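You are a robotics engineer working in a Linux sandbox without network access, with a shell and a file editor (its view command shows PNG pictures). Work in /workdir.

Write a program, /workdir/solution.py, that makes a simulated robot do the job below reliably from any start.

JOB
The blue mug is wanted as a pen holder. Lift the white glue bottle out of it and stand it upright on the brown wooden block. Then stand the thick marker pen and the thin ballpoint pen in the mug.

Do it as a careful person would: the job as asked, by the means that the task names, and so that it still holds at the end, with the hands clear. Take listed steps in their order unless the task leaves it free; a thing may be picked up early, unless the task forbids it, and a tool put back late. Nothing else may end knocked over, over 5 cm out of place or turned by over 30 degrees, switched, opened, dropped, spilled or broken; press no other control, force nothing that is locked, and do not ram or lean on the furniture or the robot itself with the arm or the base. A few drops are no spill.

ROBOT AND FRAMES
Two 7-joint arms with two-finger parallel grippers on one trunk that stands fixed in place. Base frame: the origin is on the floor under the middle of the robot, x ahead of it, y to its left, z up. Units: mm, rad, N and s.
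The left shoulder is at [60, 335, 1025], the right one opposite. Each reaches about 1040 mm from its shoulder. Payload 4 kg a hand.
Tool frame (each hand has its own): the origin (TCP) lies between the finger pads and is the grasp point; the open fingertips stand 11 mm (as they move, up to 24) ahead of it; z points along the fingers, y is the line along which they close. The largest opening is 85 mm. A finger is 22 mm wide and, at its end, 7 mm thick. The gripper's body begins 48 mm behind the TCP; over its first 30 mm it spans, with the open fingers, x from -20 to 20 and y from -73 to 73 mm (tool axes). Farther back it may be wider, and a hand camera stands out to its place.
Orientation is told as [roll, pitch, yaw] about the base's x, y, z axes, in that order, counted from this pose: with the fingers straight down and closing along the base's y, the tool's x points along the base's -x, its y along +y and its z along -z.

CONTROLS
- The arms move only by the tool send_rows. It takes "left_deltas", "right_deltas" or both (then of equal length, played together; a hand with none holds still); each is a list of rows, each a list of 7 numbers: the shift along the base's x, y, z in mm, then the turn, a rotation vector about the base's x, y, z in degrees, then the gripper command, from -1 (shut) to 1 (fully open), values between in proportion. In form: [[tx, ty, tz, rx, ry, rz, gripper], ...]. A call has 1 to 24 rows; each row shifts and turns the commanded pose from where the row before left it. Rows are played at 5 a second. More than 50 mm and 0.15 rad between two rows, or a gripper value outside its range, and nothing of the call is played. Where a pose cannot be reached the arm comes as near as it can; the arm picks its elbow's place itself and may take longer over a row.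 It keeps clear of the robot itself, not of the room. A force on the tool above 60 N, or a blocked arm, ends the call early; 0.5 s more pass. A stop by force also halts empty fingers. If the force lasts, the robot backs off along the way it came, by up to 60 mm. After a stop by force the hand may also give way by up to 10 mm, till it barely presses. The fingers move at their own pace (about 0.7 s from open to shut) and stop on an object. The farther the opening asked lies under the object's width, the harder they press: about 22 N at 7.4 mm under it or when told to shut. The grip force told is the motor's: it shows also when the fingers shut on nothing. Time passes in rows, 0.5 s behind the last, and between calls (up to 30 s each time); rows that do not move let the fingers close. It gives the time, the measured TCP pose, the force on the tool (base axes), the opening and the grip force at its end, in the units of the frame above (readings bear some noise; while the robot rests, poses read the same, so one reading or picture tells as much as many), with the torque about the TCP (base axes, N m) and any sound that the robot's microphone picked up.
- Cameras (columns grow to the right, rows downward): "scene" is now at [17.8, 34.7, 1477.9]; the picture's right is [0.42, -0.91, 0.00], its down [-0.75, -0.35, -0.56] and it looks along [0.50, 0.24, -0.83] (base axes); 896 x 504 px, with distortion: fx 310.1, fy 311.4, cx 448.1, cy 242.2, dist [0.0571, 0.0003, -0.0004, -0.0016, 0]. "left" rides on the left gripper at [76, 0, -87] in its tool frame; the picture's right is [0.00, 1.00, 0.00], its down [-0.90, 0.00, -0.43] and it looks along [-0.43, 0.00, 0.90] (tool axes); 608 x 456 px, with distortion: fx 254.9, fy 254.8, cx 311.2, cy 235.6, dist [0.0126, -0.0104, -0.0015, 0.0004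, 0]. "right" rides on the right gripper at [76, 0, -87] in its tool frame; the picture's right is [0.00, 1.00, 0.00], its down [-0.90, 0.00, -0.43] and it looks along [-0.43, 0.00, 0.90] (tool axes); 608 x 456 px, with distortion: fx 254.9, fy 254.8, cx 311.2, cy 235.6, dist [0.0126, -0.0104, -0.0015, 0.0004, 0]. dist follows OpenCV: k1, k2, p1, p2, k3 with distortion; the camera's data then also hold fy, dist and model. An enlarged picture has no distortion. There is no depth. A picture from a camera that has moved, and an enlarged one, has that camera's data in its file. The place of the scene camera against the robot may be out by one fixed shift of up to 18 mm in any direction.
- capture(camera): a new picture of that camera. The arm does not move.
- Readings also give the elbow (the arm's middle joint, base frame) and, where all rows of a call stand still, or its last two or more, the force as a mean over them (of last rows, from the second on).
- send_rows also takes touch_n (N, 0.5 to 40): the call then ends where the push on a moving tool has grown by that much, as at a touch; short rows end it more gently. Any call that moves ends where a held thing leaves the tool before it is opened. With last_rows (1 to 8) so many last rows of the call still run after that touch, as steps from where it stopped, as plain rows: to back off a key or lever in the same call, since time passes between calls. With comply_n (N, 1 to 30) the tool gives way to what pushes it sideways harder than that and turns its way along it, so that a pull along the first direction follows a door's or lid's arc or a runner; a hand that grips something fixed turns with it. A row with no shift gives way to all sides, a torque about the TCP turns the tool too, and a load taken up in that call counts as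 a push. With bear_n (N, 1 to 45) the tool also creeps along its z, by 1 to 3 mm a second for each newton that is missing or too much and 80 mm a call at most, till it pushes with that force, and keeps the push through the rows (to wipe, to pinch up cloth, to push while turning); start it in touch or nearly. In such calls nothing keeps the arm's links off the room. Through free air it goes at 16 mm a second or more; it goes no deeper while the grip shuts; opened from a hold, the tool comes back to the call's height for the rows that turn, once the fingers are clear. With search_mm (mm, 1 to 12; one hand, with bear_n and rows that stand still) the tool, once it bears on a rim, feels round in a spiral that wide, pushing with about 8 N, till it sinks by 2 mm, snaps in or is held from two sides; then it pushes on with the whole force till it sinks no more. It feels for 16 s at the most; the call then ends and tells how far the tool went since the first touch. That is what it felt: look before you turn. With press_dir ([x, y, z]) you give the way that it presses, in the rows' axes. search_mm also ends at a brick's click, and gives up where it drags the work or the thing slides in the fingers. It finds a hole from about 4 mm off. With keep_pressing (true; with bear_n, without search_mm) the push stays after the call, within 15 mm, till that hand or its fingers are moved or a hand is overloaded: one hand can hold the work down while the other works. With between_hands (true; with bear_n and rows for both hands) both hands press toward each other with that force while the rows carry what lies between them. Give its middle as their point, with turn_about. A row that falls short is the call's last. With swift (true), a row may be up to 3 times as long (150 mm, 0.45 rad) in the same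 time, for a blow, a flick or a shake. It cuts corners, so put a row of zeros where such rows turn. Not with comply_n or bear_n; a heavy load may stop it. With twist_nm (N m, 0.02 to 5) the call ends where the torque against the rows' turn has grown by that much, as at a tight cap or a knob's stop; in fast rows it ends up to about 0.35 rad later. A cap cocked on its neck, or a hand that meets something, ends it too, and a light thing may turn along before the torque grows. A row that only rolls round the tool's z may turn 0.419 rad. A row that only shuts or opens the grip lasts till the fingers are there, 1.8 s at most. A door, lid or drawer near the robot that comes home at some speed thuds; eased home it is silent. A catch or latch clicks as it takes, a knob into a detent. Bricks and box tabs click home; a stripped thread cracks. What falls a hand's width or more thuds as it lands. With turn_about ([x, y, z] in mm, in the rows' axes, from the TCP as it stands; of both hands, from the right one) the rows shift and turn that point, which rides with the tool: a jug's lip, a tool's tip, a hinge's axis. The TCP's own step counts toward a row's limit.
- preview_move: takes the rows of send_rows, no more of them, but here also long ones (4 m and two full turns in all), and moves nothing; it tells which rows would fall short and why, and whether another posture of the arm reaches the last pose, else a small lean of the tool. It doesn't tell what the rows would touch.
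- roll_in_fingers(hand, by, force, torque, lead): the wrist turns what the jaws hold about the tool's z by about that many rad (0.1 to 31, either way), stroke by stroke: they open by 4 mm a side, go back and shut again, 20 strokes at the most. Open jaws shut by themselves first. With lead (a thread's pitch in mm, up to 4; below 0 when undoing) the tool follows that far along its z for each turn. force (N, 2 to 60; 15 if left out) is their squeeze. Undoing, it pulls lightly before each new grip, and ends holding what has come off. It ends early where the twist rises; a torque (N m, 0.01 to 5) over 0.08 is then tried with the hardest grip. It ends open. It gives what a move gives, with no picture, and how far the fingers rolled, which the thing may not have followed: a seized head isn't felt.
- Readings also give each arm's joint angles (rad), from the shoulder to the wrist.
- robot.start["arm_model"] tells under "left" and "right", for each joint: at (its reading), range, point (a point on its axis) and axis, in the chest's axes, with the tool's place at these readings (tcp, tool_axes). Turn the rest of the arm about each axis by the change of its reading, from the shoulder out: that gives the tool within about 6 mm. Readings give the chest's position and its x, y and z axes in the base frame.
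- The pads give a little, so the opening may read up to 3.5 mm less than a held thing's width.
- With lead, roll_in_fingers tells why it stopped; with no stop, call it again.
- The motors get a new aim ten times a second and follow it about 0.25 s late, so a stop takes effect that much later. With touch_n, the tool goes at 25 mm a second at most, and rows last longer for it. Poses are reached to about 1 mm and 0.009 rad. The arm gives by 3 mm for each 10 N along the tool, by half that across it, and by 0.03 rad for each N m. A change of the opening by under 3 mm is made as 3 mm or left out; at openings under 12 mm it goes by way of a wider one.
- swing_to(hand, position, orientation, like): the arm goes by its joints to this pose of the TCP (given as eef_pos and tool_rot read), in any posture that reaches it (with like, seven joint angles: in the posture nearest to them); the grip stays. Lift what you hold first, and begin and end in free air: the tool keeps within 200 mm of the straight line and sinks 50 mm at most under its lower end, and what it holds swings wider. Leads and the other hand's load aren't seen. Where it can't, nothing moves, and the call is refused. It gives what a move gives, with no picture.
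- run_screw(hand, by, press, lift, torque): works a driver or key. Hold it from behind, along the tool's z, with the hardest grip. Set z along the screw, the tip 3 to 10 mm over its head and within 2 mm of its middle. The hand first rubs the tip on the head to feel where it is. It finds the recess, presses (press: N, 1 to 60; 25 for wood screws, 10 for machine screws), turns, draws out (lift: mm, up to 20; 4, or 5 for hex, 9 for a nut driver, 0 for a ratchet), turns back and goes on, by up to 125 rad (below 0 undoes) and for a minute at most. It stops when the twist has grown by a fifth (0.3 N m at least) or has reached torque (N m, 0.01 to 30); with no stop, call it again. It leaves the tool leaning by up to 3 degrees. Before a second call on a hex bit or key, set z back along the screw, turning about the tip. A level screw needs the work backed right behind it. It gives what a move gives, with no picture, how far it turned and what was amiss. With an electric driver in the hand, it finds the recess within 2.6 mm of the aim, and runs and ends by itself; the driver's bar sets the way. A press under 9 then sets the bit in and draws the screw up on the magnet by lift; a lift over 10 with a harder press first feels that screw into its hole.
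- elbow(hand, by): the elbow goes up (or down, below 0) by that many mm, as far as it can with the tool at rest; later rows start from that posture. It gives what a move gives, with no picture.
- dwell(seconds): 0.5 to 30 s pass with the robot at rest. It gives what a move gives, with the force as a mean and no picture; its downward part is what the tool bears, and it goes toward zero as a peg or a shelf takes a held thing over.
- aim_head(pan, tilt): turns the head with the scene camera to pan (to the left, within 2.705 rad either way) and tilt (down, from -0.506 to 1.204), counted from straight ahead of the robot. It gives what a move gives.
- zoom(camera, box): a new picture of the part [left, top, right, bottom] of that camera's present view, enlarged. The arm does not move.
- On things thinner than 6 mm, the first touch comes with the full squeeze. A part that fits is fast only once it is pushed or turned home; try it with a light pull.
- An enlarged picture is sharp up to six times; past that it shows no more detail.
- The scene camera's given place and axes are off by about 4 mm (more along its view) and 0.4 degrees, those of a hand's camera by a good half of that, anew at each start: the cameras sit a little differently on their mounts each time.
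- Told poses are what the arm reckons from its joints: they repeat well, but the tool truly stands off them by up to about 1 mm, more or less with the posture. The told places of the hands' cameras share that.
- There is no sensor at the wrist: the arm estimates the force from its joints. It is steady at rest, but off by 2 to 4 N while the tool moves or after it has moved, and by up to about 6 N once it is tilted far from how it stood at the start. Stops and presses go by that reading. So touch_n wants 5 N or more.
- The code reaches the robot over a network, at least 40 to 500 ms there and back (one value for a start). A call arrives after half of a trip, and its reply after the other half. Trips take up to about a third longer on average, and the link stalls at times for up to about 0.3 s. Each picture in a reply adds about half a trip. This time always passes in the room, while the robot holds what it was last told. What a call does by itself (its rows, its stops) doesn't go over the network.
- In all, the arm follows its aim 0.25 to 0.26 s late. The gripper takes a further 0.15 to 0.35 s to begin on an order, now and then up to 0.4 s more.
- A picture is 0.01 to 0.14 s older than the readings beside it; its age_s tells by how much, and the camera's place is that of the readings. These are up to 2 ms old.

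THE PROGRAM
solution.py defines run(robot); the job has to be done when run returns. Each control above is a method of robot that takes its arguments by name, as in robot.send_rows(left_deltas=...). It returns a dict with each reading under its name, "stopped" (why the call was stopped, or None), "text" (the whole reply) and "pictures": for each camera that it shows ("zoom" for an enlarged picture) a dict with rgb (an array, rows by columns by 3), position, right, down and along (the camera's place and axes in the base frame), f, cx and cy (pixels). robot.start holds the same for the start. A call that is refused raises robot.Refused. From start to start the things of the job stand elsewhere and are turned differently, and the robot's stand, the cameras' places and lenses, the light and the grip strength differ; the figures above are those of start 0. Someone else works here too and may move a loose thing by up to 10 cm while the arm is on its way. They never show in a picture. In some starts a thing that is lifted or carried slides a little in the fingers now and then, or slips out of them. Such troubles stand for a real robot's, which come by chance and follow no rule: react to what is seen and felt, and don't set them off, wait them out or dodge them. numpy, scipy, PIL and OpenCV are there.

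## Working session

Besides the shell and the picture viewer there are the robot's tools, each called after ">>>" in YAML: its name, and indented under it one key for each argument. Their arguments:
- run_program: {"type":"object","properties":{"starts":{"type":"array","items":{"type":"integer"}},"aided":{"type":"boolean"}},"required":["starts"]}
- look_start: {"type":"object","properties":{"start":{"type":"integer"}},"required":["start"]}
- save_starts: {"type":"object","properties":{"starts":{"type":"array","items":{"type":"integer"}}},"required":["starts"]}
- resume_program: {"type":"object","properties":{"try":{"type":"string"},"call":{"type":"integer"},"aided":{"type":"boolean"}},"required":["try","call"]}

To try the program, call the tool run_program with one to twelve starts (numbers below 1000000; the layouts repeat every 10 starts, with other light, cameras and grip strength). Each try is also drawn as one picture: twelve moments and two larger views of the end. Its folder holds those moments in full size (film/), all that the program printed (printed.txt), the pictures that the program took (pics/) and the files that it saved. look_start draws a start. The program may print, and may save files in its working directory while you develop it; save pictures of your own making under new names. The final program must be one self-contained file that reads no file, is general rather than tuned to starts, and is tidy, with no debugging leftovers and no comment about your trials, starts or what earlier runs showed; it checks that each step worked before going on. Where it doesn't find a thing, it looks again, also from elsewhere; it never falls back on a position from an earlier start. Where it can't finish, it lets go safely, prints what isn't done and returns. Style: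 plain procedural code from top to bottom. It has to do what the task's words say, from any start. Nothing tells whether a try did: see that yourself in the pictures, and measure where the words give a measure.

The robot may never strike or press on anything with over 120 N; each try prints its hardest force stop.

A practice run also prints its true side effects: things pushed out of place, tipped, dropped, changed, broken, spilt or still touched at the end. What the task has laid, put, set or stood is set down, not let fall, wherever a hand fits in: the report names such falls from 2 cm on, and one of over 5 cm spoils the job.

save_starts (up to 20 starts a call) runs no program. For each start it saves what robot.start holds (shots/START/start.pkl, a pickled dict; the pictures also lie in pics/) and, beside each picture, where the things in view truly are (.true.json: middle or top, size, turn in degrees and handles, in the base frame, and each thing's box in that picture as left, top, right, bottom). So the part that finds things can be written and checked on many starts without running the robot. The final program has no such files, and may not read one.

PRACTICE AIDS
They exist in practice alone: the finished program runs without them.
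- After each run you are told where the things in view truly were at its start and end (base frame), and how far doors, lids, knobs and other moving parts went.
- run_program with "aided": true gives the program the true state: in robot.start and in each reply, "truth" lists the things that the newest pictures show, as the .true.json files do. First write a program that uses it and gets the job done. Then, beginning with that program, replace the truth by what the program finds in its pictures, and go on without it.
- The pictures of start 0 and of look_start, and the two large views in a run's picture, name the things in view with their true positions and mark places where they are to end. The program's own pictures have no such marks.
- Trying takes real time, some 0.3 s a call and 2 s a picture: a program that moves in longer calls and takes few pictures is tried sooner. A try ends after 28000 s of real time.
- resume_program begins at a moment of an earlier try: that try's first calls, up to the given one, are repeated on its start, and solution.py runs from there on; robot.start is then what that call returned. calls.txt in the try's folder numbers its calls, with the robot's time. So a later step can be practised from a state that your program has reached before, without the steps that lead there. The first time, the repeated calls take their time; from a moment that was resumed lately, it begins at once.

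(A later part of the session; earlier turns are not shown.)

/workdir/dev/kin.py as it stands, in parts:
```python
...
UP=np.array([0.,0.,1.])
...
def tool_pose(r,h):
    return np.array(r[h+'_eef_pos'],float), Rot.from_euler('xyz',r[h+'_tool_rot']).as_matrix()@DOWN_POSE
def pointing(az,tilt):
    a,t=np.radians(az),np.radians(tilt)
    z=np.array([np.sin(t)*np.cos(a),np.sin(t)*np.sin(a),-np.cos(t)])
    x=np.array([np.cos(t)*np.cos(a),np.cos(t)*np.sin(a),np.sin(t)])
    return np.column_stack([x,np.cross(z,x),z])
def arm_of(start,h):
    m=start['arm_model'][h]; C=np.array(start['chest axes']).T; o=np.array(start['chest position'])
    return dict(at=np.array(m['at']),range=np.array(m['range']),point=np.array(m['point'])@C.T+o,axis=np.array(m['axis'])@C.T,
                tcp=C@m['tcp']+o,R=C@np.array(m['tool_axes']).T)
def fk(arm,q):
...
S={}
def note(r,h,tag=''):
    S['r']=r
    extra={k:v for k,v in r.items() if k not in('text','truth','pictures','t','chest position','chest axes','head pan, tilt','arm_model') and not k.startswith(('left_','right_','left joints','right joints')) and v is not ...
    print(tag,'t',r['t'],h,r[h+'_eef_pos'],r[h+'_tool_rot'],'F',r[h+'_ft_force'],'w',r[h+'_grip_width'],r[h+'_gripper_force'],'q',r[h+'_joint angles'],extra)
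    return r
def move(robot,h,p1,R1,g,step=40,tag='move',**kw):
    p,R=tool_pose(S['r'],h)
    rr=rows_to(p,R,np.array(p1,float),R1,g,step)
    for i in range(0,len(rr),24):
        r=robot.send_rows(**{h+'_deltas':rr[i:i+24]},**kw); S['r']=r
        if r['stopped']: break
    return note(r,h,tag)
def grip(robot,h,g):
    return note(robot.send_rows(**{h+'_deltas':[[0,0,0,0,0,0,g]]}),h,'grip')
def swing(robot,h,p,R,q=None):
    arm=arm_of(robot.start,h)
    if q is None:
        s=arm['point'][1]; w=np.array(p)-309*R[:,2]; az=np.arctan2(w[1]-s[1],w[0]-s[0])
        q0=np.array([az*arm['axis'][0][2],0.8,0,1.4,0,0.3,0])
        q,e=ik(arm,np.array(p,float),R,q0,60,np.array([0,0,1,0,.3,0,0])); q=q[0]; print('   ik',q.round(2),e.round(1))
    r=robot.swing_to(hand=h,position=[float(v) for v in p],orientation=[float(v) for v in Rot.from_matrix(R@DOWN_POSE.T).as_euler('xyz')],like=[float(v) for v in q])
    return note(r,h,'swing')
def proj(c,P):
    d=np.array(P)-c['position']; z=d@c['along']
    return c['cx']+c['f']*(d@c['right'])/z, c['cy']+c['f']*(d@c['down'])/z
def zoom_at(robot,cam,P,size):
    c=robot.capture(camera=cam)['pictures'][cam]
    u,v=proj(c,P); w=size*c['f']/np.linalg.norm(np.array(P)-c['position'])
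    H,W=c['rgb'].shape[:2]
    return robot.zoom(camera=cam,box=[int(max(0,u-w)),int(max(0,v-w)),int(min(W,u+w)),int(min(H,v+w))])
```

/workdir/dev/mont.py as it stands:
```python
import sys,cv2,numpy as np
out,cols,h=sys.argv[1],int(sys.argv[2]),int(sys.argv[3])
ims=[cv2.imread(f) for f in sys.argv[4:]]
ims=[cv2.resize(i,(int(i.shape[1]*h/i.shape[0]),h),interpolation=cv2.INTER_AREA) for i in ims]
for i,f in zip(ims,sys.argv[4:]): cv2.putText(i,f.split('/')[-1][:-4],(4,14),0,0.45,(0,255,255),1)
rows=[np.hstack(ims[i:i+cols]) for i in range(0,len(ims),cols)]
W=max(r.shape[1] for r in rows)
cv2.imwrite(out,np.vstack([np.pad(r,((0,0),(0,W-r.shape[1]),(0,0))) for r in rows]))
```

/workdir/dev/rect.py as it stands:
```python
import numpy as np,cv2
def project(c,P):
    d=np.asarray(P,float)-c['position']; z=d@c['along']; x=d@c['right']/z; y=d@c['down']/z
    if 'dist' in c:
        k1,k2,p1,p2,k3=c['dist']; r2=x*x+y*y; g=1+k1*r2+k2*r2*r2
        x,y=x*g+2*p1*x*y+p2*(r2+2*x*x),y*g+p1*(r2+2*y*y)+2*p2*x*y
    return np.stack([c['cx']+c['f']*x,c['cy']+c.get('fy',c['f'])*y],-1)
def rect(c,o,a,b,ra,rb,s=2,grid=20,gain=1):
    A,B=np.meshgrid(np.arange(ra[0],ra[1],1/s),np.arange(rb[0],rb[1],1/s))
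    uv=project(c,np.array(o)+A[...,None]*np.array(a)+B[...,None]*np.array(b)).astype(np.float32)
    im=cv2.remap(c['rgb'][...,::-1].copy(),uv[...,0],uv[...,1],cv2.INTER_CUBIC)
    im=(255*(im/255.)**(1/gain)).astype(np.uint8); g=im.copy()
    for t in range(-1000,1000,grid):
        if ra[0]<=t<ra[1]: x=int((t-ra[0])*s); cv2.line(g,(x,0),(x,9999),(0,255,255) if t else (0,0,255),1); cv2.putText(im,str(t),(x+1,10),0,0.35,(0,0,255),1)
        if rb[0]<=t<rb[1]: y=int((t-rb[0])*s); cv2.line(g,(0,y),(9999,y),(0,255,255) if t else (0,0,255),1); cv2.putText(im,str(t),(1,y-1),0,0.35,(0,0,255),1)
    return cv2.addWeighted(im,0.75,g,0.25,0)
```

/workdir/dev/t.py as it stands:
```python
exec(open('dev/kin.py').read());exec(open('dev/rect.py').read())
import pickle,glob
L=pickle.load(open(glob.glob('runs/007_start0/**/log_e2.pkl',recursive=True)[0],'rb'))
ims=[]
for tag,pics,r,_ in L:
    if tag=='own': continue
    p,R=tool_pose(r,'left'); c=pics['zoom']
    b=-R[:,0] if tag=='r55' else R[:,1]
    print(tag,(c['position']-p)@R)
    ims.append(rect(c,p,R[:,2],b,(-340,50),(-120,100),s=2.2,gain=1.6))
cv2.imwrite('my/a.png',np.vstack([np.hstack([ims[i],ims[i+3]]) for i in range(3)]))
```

View /workdir/my/a.png

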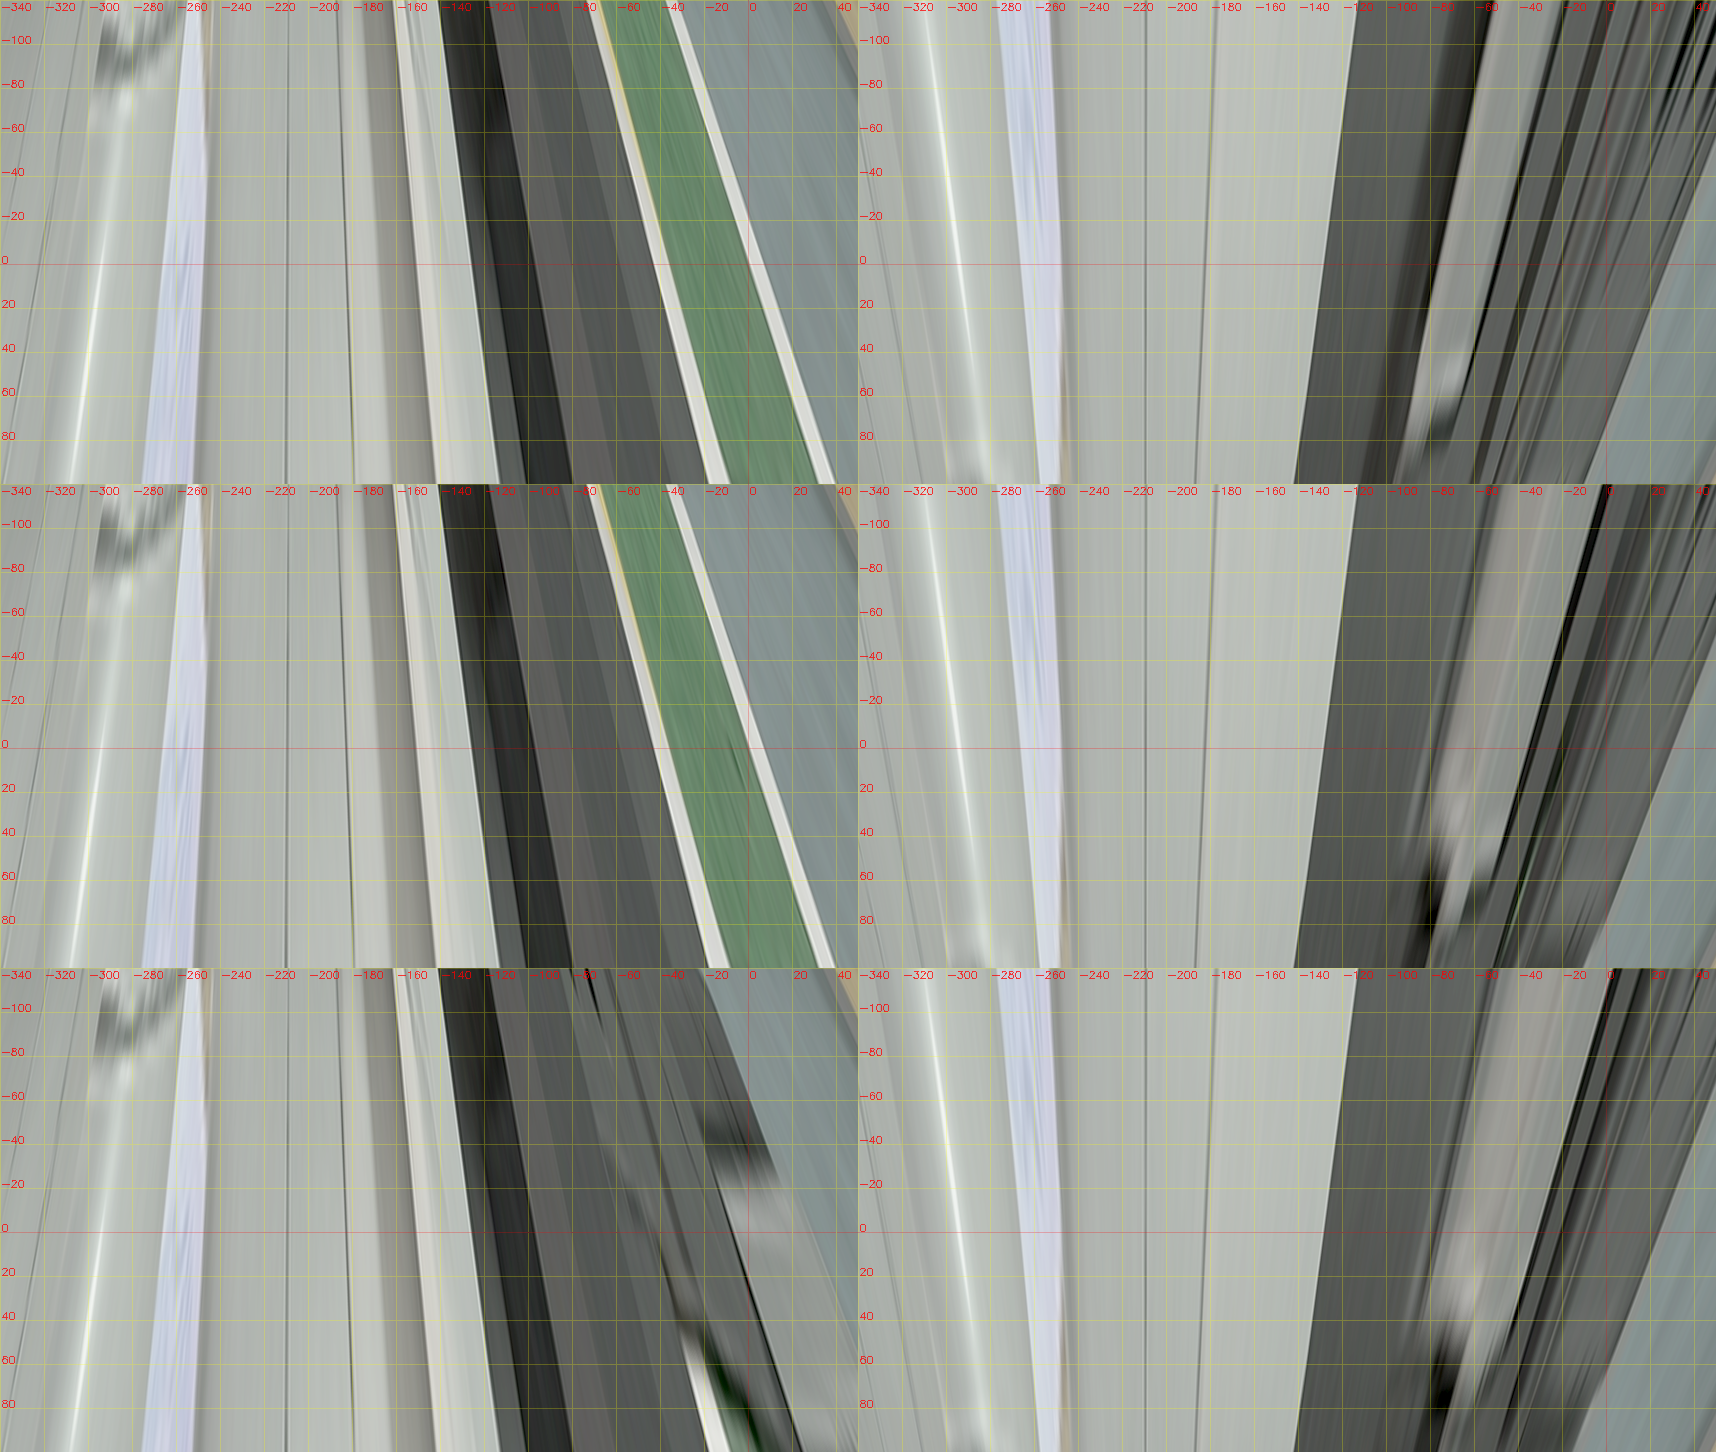

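```bash
cd /workdir; sed -i "s/if tag=='r55' else/if tag!='r55' else/" dev/t.py; python3 dev/t.py >/dev/null
```

```text
(no output)
```

View /workdir/my/a.png

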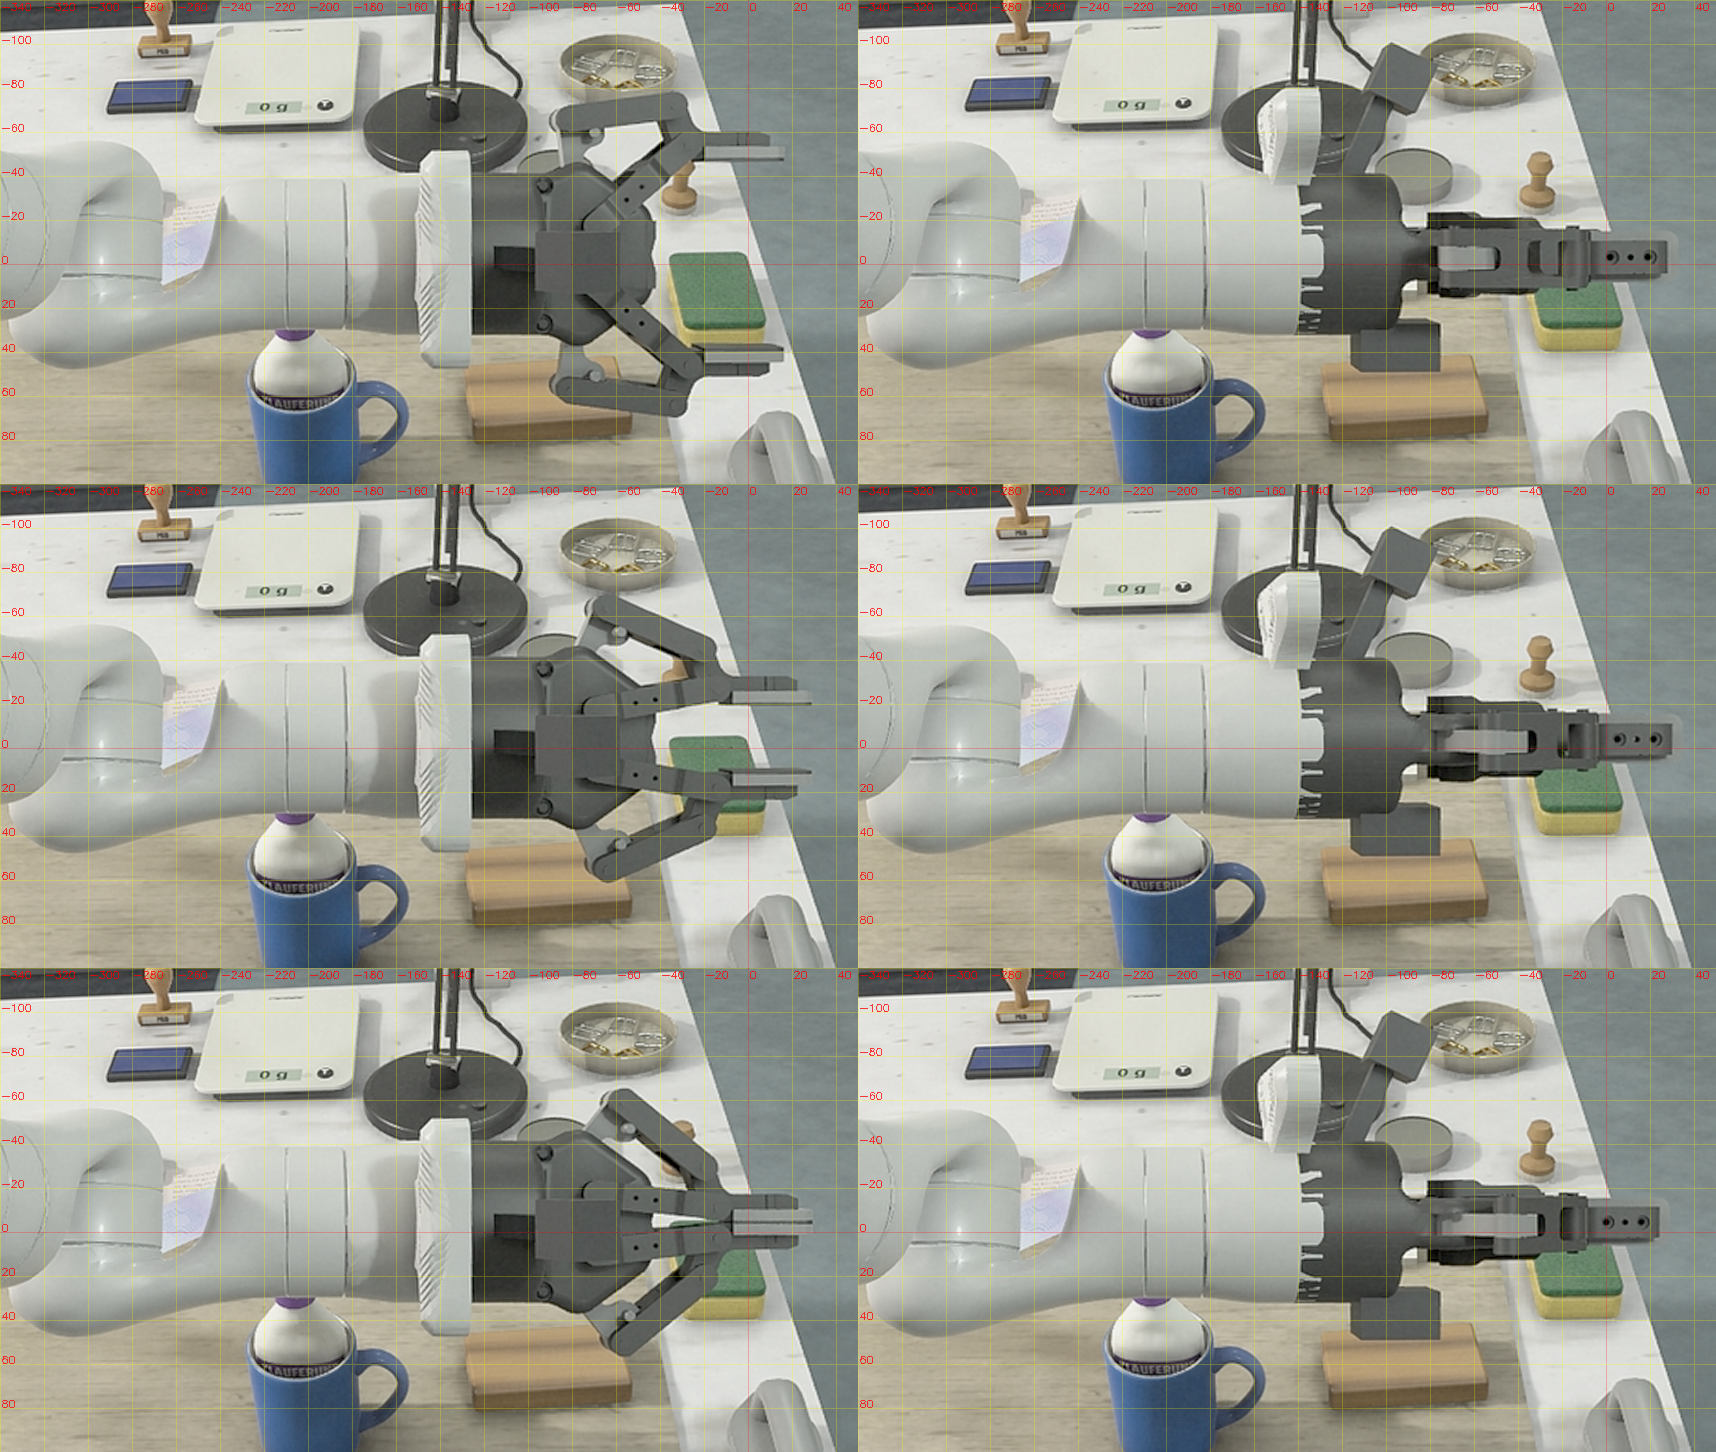

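```bash
cd /workdir; cat >> dev/rect.py <<'EOF'
import json
def load(f):
    c={k:(np.array(v) if isinstance(v,list) else v) for k,v in json.load(open(f+'.json')).items()}
    c['rgb']=cv2.imread(f+'.png')[...,::-1]; return c
EOF
cat > dev/t.py <<'EOF'
exec(open('dev/rect.py').read())
Z=np.array([0,0,1.])
def side(f,o,rb,ra=(-60,60)):
    c=load(f); v=np.array(o)-c['position']; a=np.cross(v,Z); a/=np.linalg.norm(a); print(a.round(2),v.round())
    return rect(c,o,a,-Z,ra,rb,s=4,grid=10,gain=1.3)
a=side('runs/003_start0/pics/025_zoom',[770,120,881],(-185,15),(-45,45))
b=side('runs/003_start0/pics/043_zoom',[836,-58,787],(-185,15),(-45,45))
c=side('runs/003_start0/pics/017_zoom',[770,120,765],(-190,10),(-50,50))
d=side('runs/003_start0/pics/010_left',[770,120,772],(-190,10),(-50,80))
z=load('runs/002_start0/pics/009_zoom')
u=np.array([np.cos(np.radians(-115)),np.sin(np.radians(-115)),0])
e=rect(z,[594,-38,774],u,np.cross(u,Z),(-80,80),(-20,20),s=5,grid=10)
u=np.array([0,-1.,0])
f=rect(z,[670,-40,769.5],u,np.cross(u,Z),(-80,80),(-20,20),s=5,grid=10)
top=np.hstack([a,b,c,d]); bot=np.hstack([e,f]); W=max(top.shape[1],bot.shape[1])
cv2.imwrite('my/a.png',np.vstack([np.pad(r,((0,0),(0,W-r.shape[1]),(0,0))) for r in (top,bot)]))
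EOF
python3 dev/t.py
```

```text
[ 0.94 -0.34  0.  ] [119. 333. -92.]
[-0.07 -1.    0.  ] [ 795.  -58. -712.]
[ 0.94 -0.34  0.  ] [ 119.  333. -208.]
[-0.3  -0.95  0.  ] [ 107.  -34. -260.]
```

View /workdir/my/a.png

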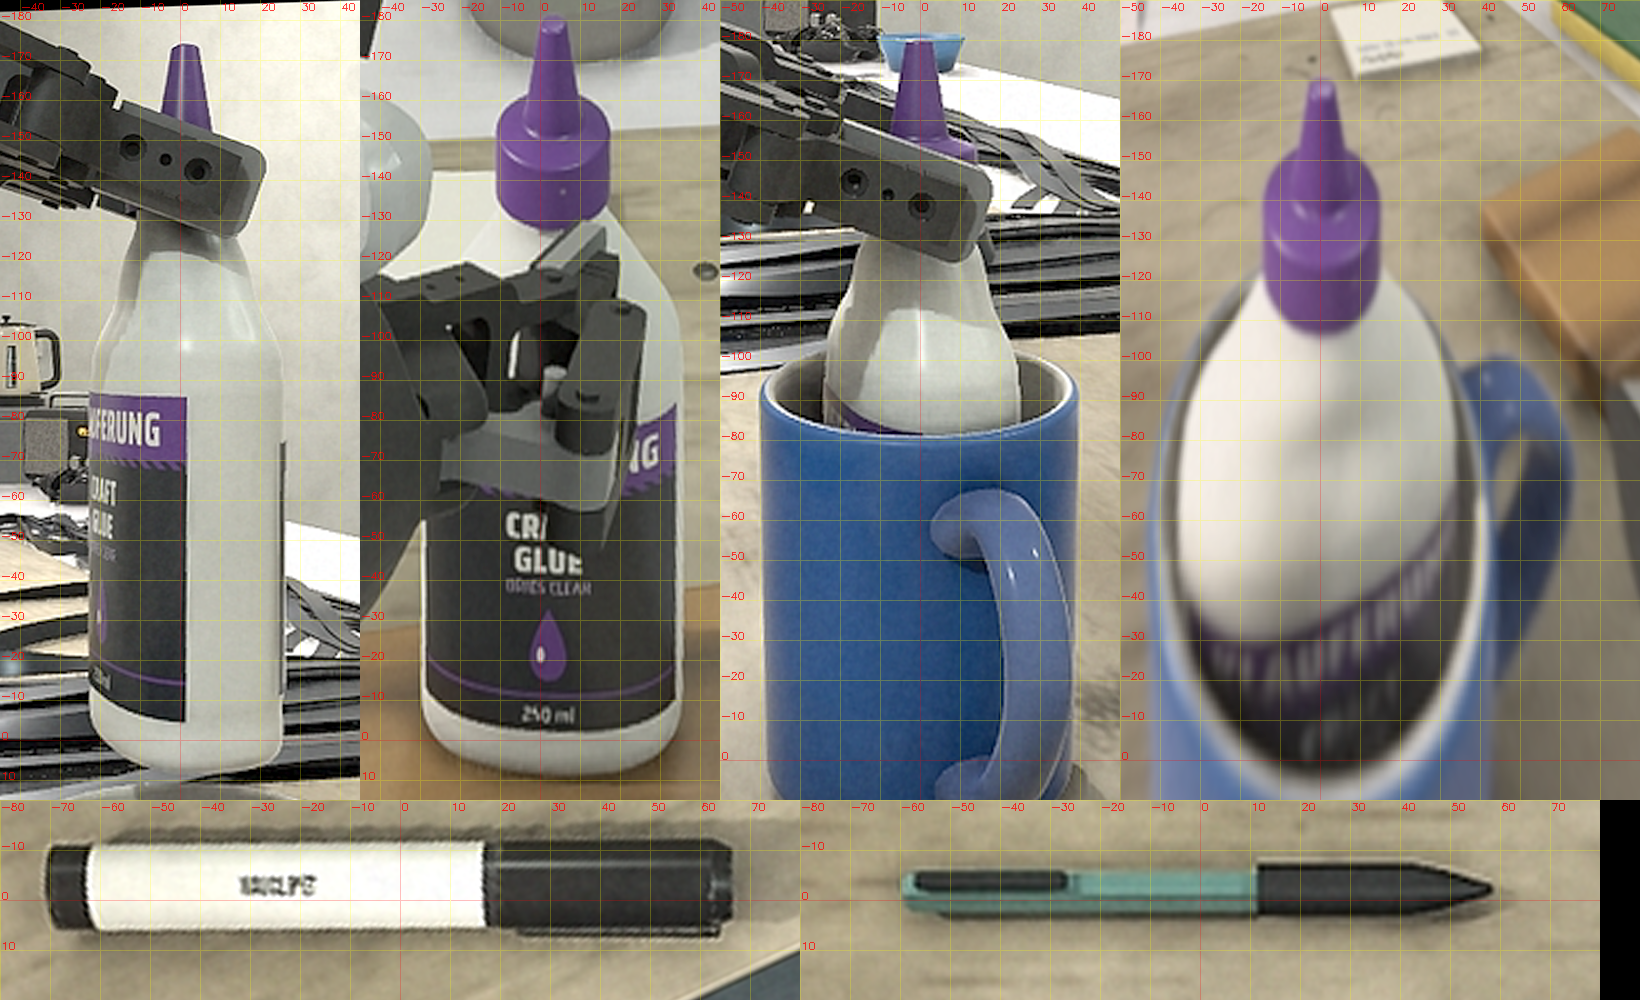

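```bash
cd /workdir; cat > dev/e3.py <<'EOF'
import pickle
def put(robot,h,end,far,L,rad,a,g_from,az,lean,off,mug,opening):
    far=np.array(far,float); gp=np.array(end)+far*g_from; gp[2]=765+rad
    psi=np.degrees(np.arctan2(-far[1],-far[0])); R=pointing(psi,-a)
    ar=np.radians(a)
    # pen axis crosses the pad this far inside its lowest corner
    corner=np.array([11 if a else 0,0,23.5])
    low=gp.copy(); low[2]=765+1
    p=low-R@corner
    g=opening/42.5-1
    grip(robot,h,g)
    swing(robot,h,p+[0,0,130],R)
    robot.capture(camera=h)
    move(robot,h,p+[0,0,40],R,g)
    robot.capture(camera=h)
    move(robot,h,p+[0,0,6],R,g,step=15)
    move(robot,h,p+[0,0,-6],R,g,step=1,touch_n=6)
    pt,_=tool_pose(S['r'],h); print('touch corner z',(pt+R@corner)[2])
    pt[2]+=2.0
    move(robot,h,pt,R,g)
    grip(robot,h,-1)
    robot.capture(camera=h)
    pt,Rt=tool_pose(S['r'],h)
    tip_t=Rt.T@(np.array(end)+far*L-pt); d_t=Rt.T@far
    move(robot,h,pt+[0,0,150],R,-1,step=20)
    print([t for t in robot.capture(camera=h)['truth'] if 'pen' in t['name']])
    R2=pointing(az,90-a-lean); d=R2@d_t
    u=np.array([np.cos(np.radians(az)),np.sin(np.radians(az)),0]); s=np.cross(UP,u)
    bottom=np.array([mug[0],mug[1],772+rad*np.sin(np.radians(lean))])+s*off-u*44*np.tan(np.radians(lean))
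    p2=bottom-R2@tip_t
    swing(robot,h,p2-d*115,R2)
    print([t for t in robot.capture(camera=h)['truth'] if 'pen' in t['name']])
    zoom_at(robot,'scene',bottom+[0,0,110],130)
    move(robot,h,p2-d*8,R2,-1,step=12)
    robot.capture(camera=h)
    move(robot,h,p2+d*6,R2,-1,step=1,touch_n=5)
    print([t for t in robot.capture(camera=h)['truth'] if 'pen' in t['name']])
    grip(robot,h,(2*rad+12)/42.5-1)
    p3,_=tool_pose(S['r'],h)
    move(robot,h,p3-R2[:,2]*60+[0,0,10],R2,(2*rad+12)/42.5-1,step=15)
    move(robot,h,p3-R2[:,2]*100+[0,0,90],R2,1)
    print([t for t in robot.capture(camera=h)['truth'] if 'pen' in t['name']])
    zoom_at(robot,'scene',bottom+[0,0,60],130)
def run(robot):
    robot.start['arm_model']=pickle.loads(AM)
    r=S['r']=robot.start
    move(robot,'left',[680,20,1050],pointing(-25,60),1)
    move(robot,'right',[520,-450,1050],pointing(50,80),1)
    put(robot,'left',[622.5,23.2,774],[-0.4226,-0.9063,0],135,9,20,12,-10,18,0,[770,120],40)
    put(robot,'left',[670,19,769.5],[0,-1,0],118,4.5,25,8,-10,5,-20,[770,120],28)
EOF
python3 -c "
import pickle
print('AM=',repr(pickle.dumps(pickle.load(open('shots/0/start.pkl','rb'))['arm_model'])))" > dev/am.py
cat dev/kin.py dev/am.py dev/e3.py > solution.py; tail -5 runs/003_start0/calls.txt
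```

```text
33 54.0 s send_rows
34 55.8 s send_rows
35 55.8 s capture
36 55.9 s capture
37 56.1 s zoom
```

>>> resume_program:
  try: "003_start0"
  call: 34
  aided: true

```text
start 0: the program crashed; ended at 112 s after 41 calls; force stops 0; side effects: pen is still touched; picture: runs/008_start0/film.png
truly, at the start (base frame, mm): glue bottle middle [770.0, 120.0, 859.0], turned -90.0 degrees; burnishing block middle [834.0, -59.0, 776.0], turned -85.0 degrees; marker pen middle [594.0, -38.0, 774.0], turned -115.0 degrees; mug middle [770.0, 102.0, 812.0], turned -90.0 degrees; ballpoint pen middle [670.0, -40.0, 769.0], turned -90.0 degrees; scrubbing brush middle [707.0, -210.0, 802.0], turned 0.0 degrees
truly, at the end (base frame, mm): glue bottle middle [836.0, -58.0, 874.0], turned -97.0 degrees; burnishing block middle [834.0, -59.0, 776.0], turned -85.0 degrees; marker pen middle [793.0, 136.0, 832.0], turned -172.0 degrees; mug middle [782.0, 116.0, 812.0], turned -93.0 degrees; ballpoint pen middle [670.0, -40.0, 921.0], turned -90.0 degrees; scrubbing brush middle [702.0, -215.0, 802.0], turned 1.0 degrees; order pad middle [1010.0, -30.0, 769.0], turned -94.0 degrees; sponge middle [950.0, -205.0, 776.0]
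-0.101, 1.021, -0.396, 1.011, -1.681] {}
move t 103.3 left [669.6, 10.4, 797.4] [-0.002, -0.431, -1.569] F [1.0, 0.1, -0.1] w 27.9 0.0 q [0.258, 1.056, -0.099, 1.033, -0.4, 0.96, -1.66] {}
move t 106.8 left [670.4, 11.5, 790.4] [-0.002, -0.44, -1.567] F [0.3, 0.3, 0.2] w 28.5 0.7 q [0.251, 1.068, -0.105, 1.037, -0.407, 0.948, -1.646] {'stopped': "stopped in row 12 (left hand): the force on the tool changed by as much as was asked; the commanded pose now lies on the row's line, as far along as the tool got", 'stopped in row 12 (left hand)': "the force on the tool changed by as much as was asked; the commanded pose now lies on the row's line, as far along as the tool got"}
touch corner z 764.452966125491
move t 107.7 left [669.9, 11.5, 792.6] [0.0, -0.435, -1.574] F [0.9, 0.7, -1.7] w 27.9 0.2 q [0.255, 1.063, -0.103, 1.037, -0.401, 0.953, -1.646] {}
grip t 109.1 left [670.3, 10.5, 792.1] [0.0, -0.431, -1.578] F [1.3, -0.5, -1.1] w 8.7 21.8 q [0.257, 1.066, -0.099, 1.026, -0.4, 0.96, -1.648] {}
move t 111.3 left [669.9, 11.0, 942.4] [0.004, -0.44, -1.567] F [1.5, 0.0, -2.0] w 8.7 21.7 q [0.272, 0.901, -0.066, 0.881, -0.387, 1.241, -1.778] {}
[{'name': 'marker pen', 'centre': [793.0, 136.0, 832.0], 'size': [135.0, 20.0, 18.0], 'yaw': -172.0, 'tilt': 92, 'foot_top_z': [769.0, 895.0]}, {'name': 'ballpoint pen', 'centre': [670.0, -40.0, 920.0], 'size': [118.0, 9.0, 9.0], 'yaw': -90.0, 'tilt': 1, 'foot_top_z': [915.0, 925.0]}]
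   ik [ 0.54  0.62  0.23  1.71 -0.39 -0.22  0.17] [0.]
Traceback (most recent call last):
  File "solution.py", line 124, in run
    put(robot,'left',[670,19,769.5],[0,-1,0],118,4.5,25,8,-10,5,-20,[770,120],28)
    ~~~^^^^^^^^^^^^^^^^^^^^^^^^^^^^^^^^^^^^^^^^^^^^^^^^^^^^^^^^^^^^^^^^^^^^^^^^^^
  File "solution.py", line 105, in put
    swing(robot,h,p2-d*115,R2)
    ~~~~~^^^^^^^^^^^^^^^^^^^^^
  File "solution.py", line 64, in swing
    r=robot.swing_to(hand=h,position=[float(v) for v in p],orientation=[float(v) for v in Rot.from_matrix(R@DOWN_POSE.T).as_euler('xyz')],like=[float(v) for v in q])
Refused: it found no way there; nothing moved
```

```bash
cd /workdir; sed -e "s/{'stopped.*/STOPPED/" runs/008_start0/printed.txt | cut -c1-250 | head -24; ls runs/008_start0/pics/*.png | xargs -n1 basename | tr '\n' ' '; python3 dev/mont.py my/a.png 4 340 $(ls runs/008_start0/pics/*_left.png runs/008_start0/pics/*_zoom.png | sort | tail -n 12)
```

```text
move t 57.3 left [680.3, 19.9, 1050.0] [0.005, 1.049, 2.705] F [2.9, 2.2, 0.1] w 85.2 0.0 q [0.497, 0.447, 0.035, 1.812, -0.086, -0.168, 0.056] {}
move t 59.6 right [519.9, -450.1, 1050.7] [0.026, 1.398, -2.245] F [0.3, 0.2, 0.0] w 85.2 0.0 q [-0.988, 0.66, -0.08, 1.859, -1.26, 1.522, 2.525] {}
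grip t 61.0 left [680.7, 19.8, 1049.5] [0.005, 1.049, 2.704] F [2.8, 2.3, 0.4] w 40.3 0.0 q [0.497, 0.449, 0.033, 1.812, -0.084, -0.168, 0.056] {}
   ik [ 0.33  0.92 -0.07  0.87 -0.3   1.39 -1.45] [0.]
swing t 66.2 left [616.8, 10.5, 921.5] [0.002, -0.347, -2.012] F [-0.4, -1.0, -1.0] w 40.3 0.1 q [0.342, 0.92, -0.033, 0.867, -0.326, 1.391, -1.428] {}
move t 67.5 left [616.5, 9.4, 832.3] [-0.001, -0.353, -2.002] F [-0.1, -0.8, 1.2] w 40.3 0.0 q [0.325, 1.007, -0.072, 0.984, -0.314, 1.196, -1.381] {}
move t 68.8 left [616.2, 11.2, 798.3] [-0.003, -0.351, -2.002] F [-0.1, -0.9, -0.4] w 40.3 0.1 q [0.321, 1.047, -0.073, 1.014, -0.318, 1.131, -1.354] {}
move t 71.9 left [616.1, 10.1, 789.3] [-0.002, -0.351, -2.011] F [-0.6, 0.8, 1.6] w 40.3 0.1 q [0.325, 1.061, -0.073, 1.012, -0.318, 1.121, -1.346] STOPPED
touch corner z 763.4550018349488
move t 72.6 left [616.1, 9.9, 791.3] [0.005, -0.347, -2.014] F [0.2, 0.0, 0.0] w 40.3 0.1 q [0.325, 1.052, -0.073, 1.025, -0.316, 1.108, -1.342] {}
grip t 74.0 left [616.1, 9.9, 791.3] [0.007, -0.346, -2.005] F [0.0, -0.3, 0.4] w 16.7 21.6 q [0.326, 1.049, -0.072, 1.03, -0.319, 1.103, -1.349] {}
move t 76.3 left [616.2, 10.0, 941.4] [-0.003, -0.341, -2.009] F [-0.2, -1.2, -2.3] w 16.7 21.7 q [0.34, 0.911, -0.049, 0.822, -0.304, 1.442, -1.459] {}
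[{'name': 'marker pen', 'centre': [593.0, -38.0, 924.0], 'size': [135.0, 20.0, 18.0], 'yaw': -115.0, 'tilt': 1, 'foot_top_z': [914.0, 933.0]}, {'name': 'ballpoint pen', 'centre': [670.0, -40.0, 769.0], 'size': [118.0, 9.0, 9.0], 'yaw': -90.0, 'tilt':
   ik [ 0.43  0.69  0.17  1.4   0.16  0.16 -0.32] [0.]
swing t 83.0 left [812.2, 111.5, 1004.1] [-0.006, 0.902, 2.967] F [2.6, 2.9, 0.3] w 16.7 21.8 q [0.422, 0.691, 0.162, 1.393, 0.211, 0.176, -0.365] {}
[{'name': 'marker pen', 'centre': [812.0, 112.0, 949.0], 'size': [135.0, 20.0, 18.0], 'yaw': 171.0, 'tilt': 70, 'foot_top_z': [883.0, 1016.0]}, {'name': 'ballpoint pen', 'centre': [670.0, -40.0, 769.0], 'size': [118.0, 9.0, 9.0], 'yaw': -90.0, 'tilt'
move t 85.9 left [778.2, 117.9, 901.7] [0.005, 0.911, 2.967] F [2.6, 2.3, 0.4] w 16.7 21.5 q [0.513, 0.789, 0.288, 1.635, 0.164, -0.166, -0.403] {}
move t 89.4 left [776.9, 118.9, 894.2] [0.005, 0.914, 2.965] F [4.0, 1.8, 2.4] w 16.7 22.3 q [0.518, 0.801, 0.297, 1.648, 0.157, -0.192, -0.401] STOPPED
[{'name': 'marker pen', 'centre': [779.0, 119.0, 839.0], 'size': [135.0, 20.0, 18.0], 'yaw': 168.0, 'tilt': 73, 'foot_top_z': [771.0, 906.0]}, {'name': 'ballpoint pen', 'centre': [670.0, -40.0, 769.0], 'size': [118.0, 9.0, 9.0], 'yaw': -90.0, 'tilt':
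grip t 90.7 left [776.5, 118.5, 894.2] [0.004, 0.909, 2.97] F [3.0, 1.6, 1.4] w 30.1 0.2 q [0.524, 0.801, 0.302, 1.644, 0.15, -0.18, -0.403] {}
move t 92.2 left [730.1, 126.3, 941.1] [0.005, 0.909, 2.97] F [0.8, 1.5, 1.8] w 30.1 0.1 q [0.581, 0.644, 0.339, 1.785, 0.141, -0.162, -0.382] {}
move t 93.9 left [698.8, 132.7, 1046.1] [-0.002, 0.908, 2.964] F [2.3, 1.9, -0.5] w 85.2 0.1 q [0.613, 0.414, 0.34, 1.763, 0.162, 0.091, -0.342] {}
[{'name': 'marker pen', 'centre': [793.0, 136.0, 832.0], 'size': [135.0, 20.0, 18.0], 'yaw': -172.0, 'tilt': 92, 'foot_top_z': [769.0, 895.0]}, {'name': 'ballpoint pen', 'centre': [670.0, -40.0, 769.0], 'size': [118.0, 9.0, 9.0], 'yaw': -90.0, 'tilt'
grip t 95.8 left [698.8, 132.7, 1045.7] [-0.003, 0.908, 2.964] F [2.2, 1.9, -0.6] w 27.9 0.0 q [0.613, 0.414, 0.34, 1.763, 0.162, 0.091, -0.342] {}
049_left.png 051_left.png 057_left.png 059_left.png 062_left.png 063_scene.png 064_zoom.png 066_left.png 069_left.png 073_left.png 074_scene.png 075_zoom.png 079_left.png 081_left.png 087_left.png 089_left.png 
```

View /workdir/my/a.png

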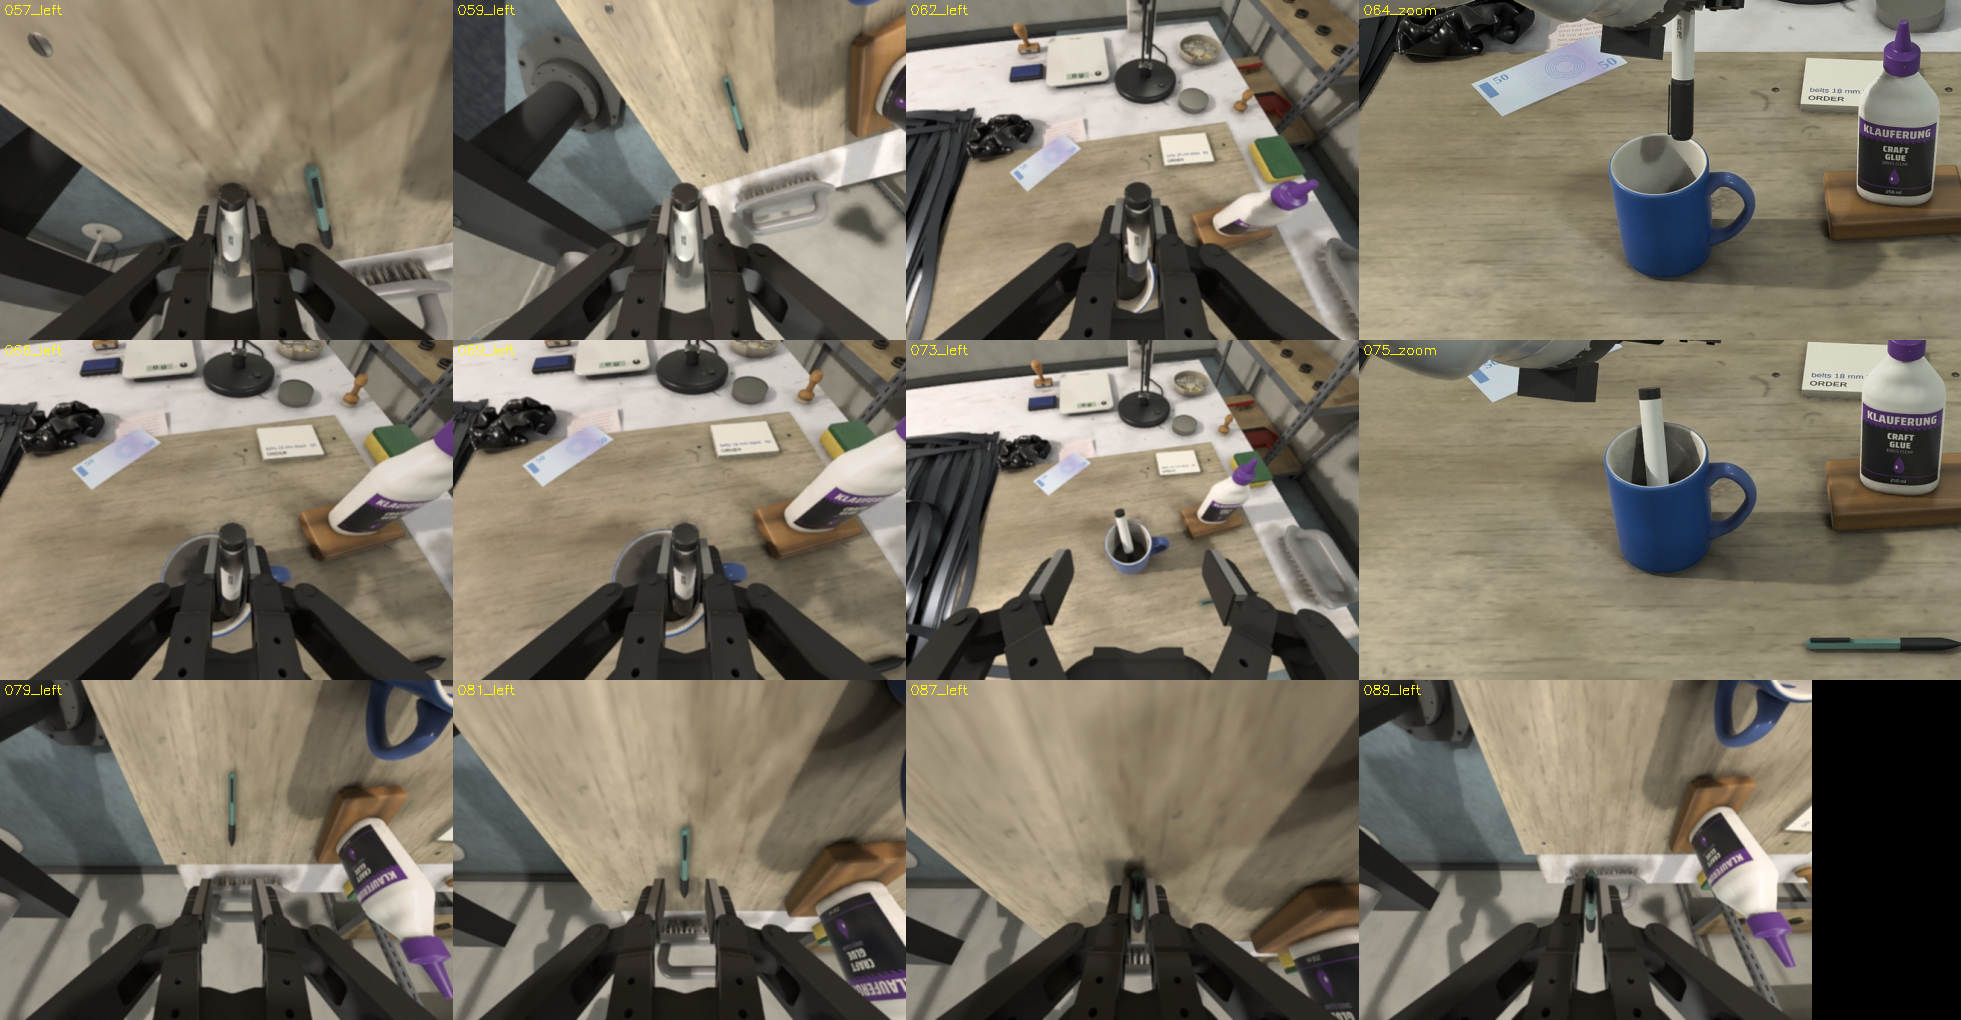

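```bash
cd /workdir; cat > dev/t.py <<'EOF'
exec(open('dev/kin.py').read());exec(open('dev/rect.py').read())
import pickle
st=pickle.load(open('shots/0/start.pkl','rb'))
arm=arm_of(st,'left')
q=np.linspace([0.34, 0.911, -0.049, 0.822, -0.304, 1.442, -1.459],[0.422, 0.691, 0.162, 1.393, 0.211, 0.176, -0.365],12); p,R,P,A=fk(arm,q)
tip=R[0].T@(np.array([593-0.4226*67.5,-38-0.9063*67.5,924])-p[0])
print(np.hstack([p,p+R@tip]).round())
q=np.linspace([0.272, 0.901, -0.066, 0.881, -0.387, 1.241, -1.778],[ 0.54,0.62,0.23,1.71,-0.39,-0.22,0.17],8); p,R,P,A=fk(arm,q); print(p.round())
ims=[]
for f in ('003_start0/pics/027_zoom','008_start0/pics/049_left','008_start0/pics/059_left','008_start0/pics/064_zoom','008_start0/pics/075_zoom'):
    ims.append(rect(load('runs/'+f),[0,0,765],[0,-1,0],[-1,0,0],(-200,-20),(-860,-690),s=1.6))
cv2.imwrite('my/a.png',np.hstack(ims))
EOF
python3 dev/t.py
```

```text
[[ 616.   10.  941.  564.  -99.  924.]
 [ 641.   21.  932.  585.  -84.  905.]
 [ 665.   34.  926.  605.  -66.  888.]
 [ 688.   47.  923.  626.  -46.  874.]
 [ 711.   60.  924.  647.  -25.  863.]
 [ 732.   73.  928.  668.   -2.  855.]
 [ 751.   84.  935.  690.   21.  851.]
 [ 769.   94.  945.  711.   44.  850.]
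 [ 784.  102.  958.  732.   65.  853.]
 [ 796.  108.  972.  752.   85.  860.]
 [ 806.  112.  987.  772.  103.  870.]
 [ 812.  112. 1004.  790.  117.  883.]]
[[669.  10. 941.]
 [692.   7. 931.]
 [713.  11. 926.]
 [732.  20. 927.]
 [747.  35. 936.]
 [758.  55. 951.]
 [763.  77. 972.]
 [762. 102. 999.]]
```

View /workdir/my/a.png

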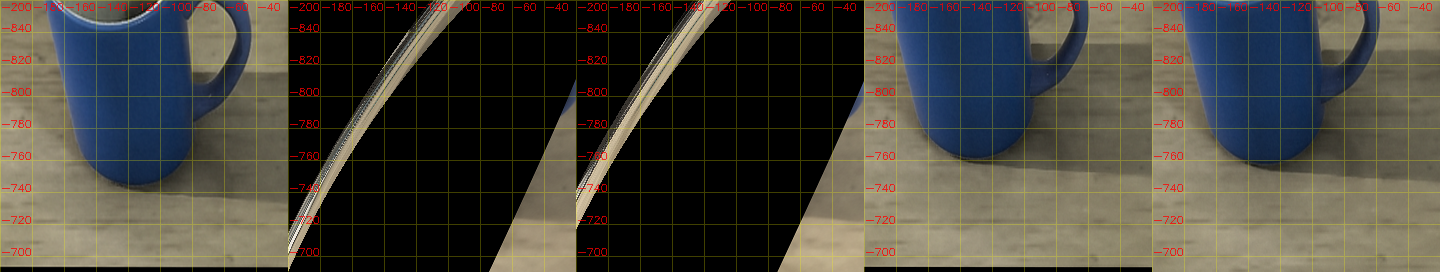

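```bash
cd /workdir; cat > dev/e4.py <<'EOF'
import pickle,itertools
FLIP=np.diag([1.,-1,-1])
def orient(a): return Rot.from_euler('ZXY',np.asarray(a,float)*[1,1,-1],degrees=True).as_matrix()@FLIP
def go(robot,goals):
    rows={}
    for h,g in goals.items():
        p,R=tool_pose(S['r'],h); a=Rot.from_matrix(R@FLIP).as_euler('ZXY',degrees=True)*[1,1,-1]
        az=np.degrees(np.arctan2(p[1]-(335 if h=='left' else -335),p[0]-60)); a[0]=az+(a[0]-az+180)%360-180
        P=np.linspace(np.r_[p,a],g,25); Rs=orient(P[:,3:])
        rows[h+'_deltas']=np.c_[np.diff(P[:,:3],axis=0),Rot.from_matrix(Rs[1:]@Rs[:-1].transpose(0,2,1)).as_rotvec(degrees=True),np.ones(24)].tolist()
    pv=robot.preview_move(**rows); print({k:v for k,v in pv.items()})
    r=robot.send_rows(**rows); note(r,'left');note(r,'right')
def run(robot):
    r=S['r']=robot.start
    T={t['name']:t for t in r['truth']}
    a=robot.aim_head(pan=0.0,tilt=0.78); print(list(a['pictures']))
    go(robot,{'left':[480,340,1080,-50,0,55],'right':[480,-340,1080,50,0,55]})
    out={'r':{k:v for k,v in S['r'].items() if k!='pictures'}}
    for cam in ('scene','left','right'):
        c=robot.capture(camera=cam); T.update({t['name']:t for t in c['truth']}); c=c['pictures'][cam]; out[cam+'_raw']=c
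    for cam in ('scene','left','right'):
        c=out[cam+'_raw']
        if cam=='scene': P=np.array(list(itertools.product((450,1030),(-380,380),(765,850))))
        else: P=np.array([np.array(T[n]['centre'])+d for n in ('glue bottle','burnishing block','marker pen','ballpoint pen','mug') for d in np.r_[np.eye(3),-np.eye(3)[:2]]*90])
        uv=np.array([proj(c,p) for p in P]); H,W=c['rgb'].shape[:2]
        box=np.clip(np.r_[uv.min(0),uv.max(0)],0,[W,H,W,H]).astype(int).tolist()
        z=robot.zoom(camera=cam,box=box); out[cam]=z['pictures']['zoom']; T.update({t['name']:t for t in z['truth']})
    out['truth']=T
    pickle.dump(out,open('survey.pkl','wb'))
EOF
cat dev/kin.py dev/e4.py > solution.py
```

```text
(no output)
```

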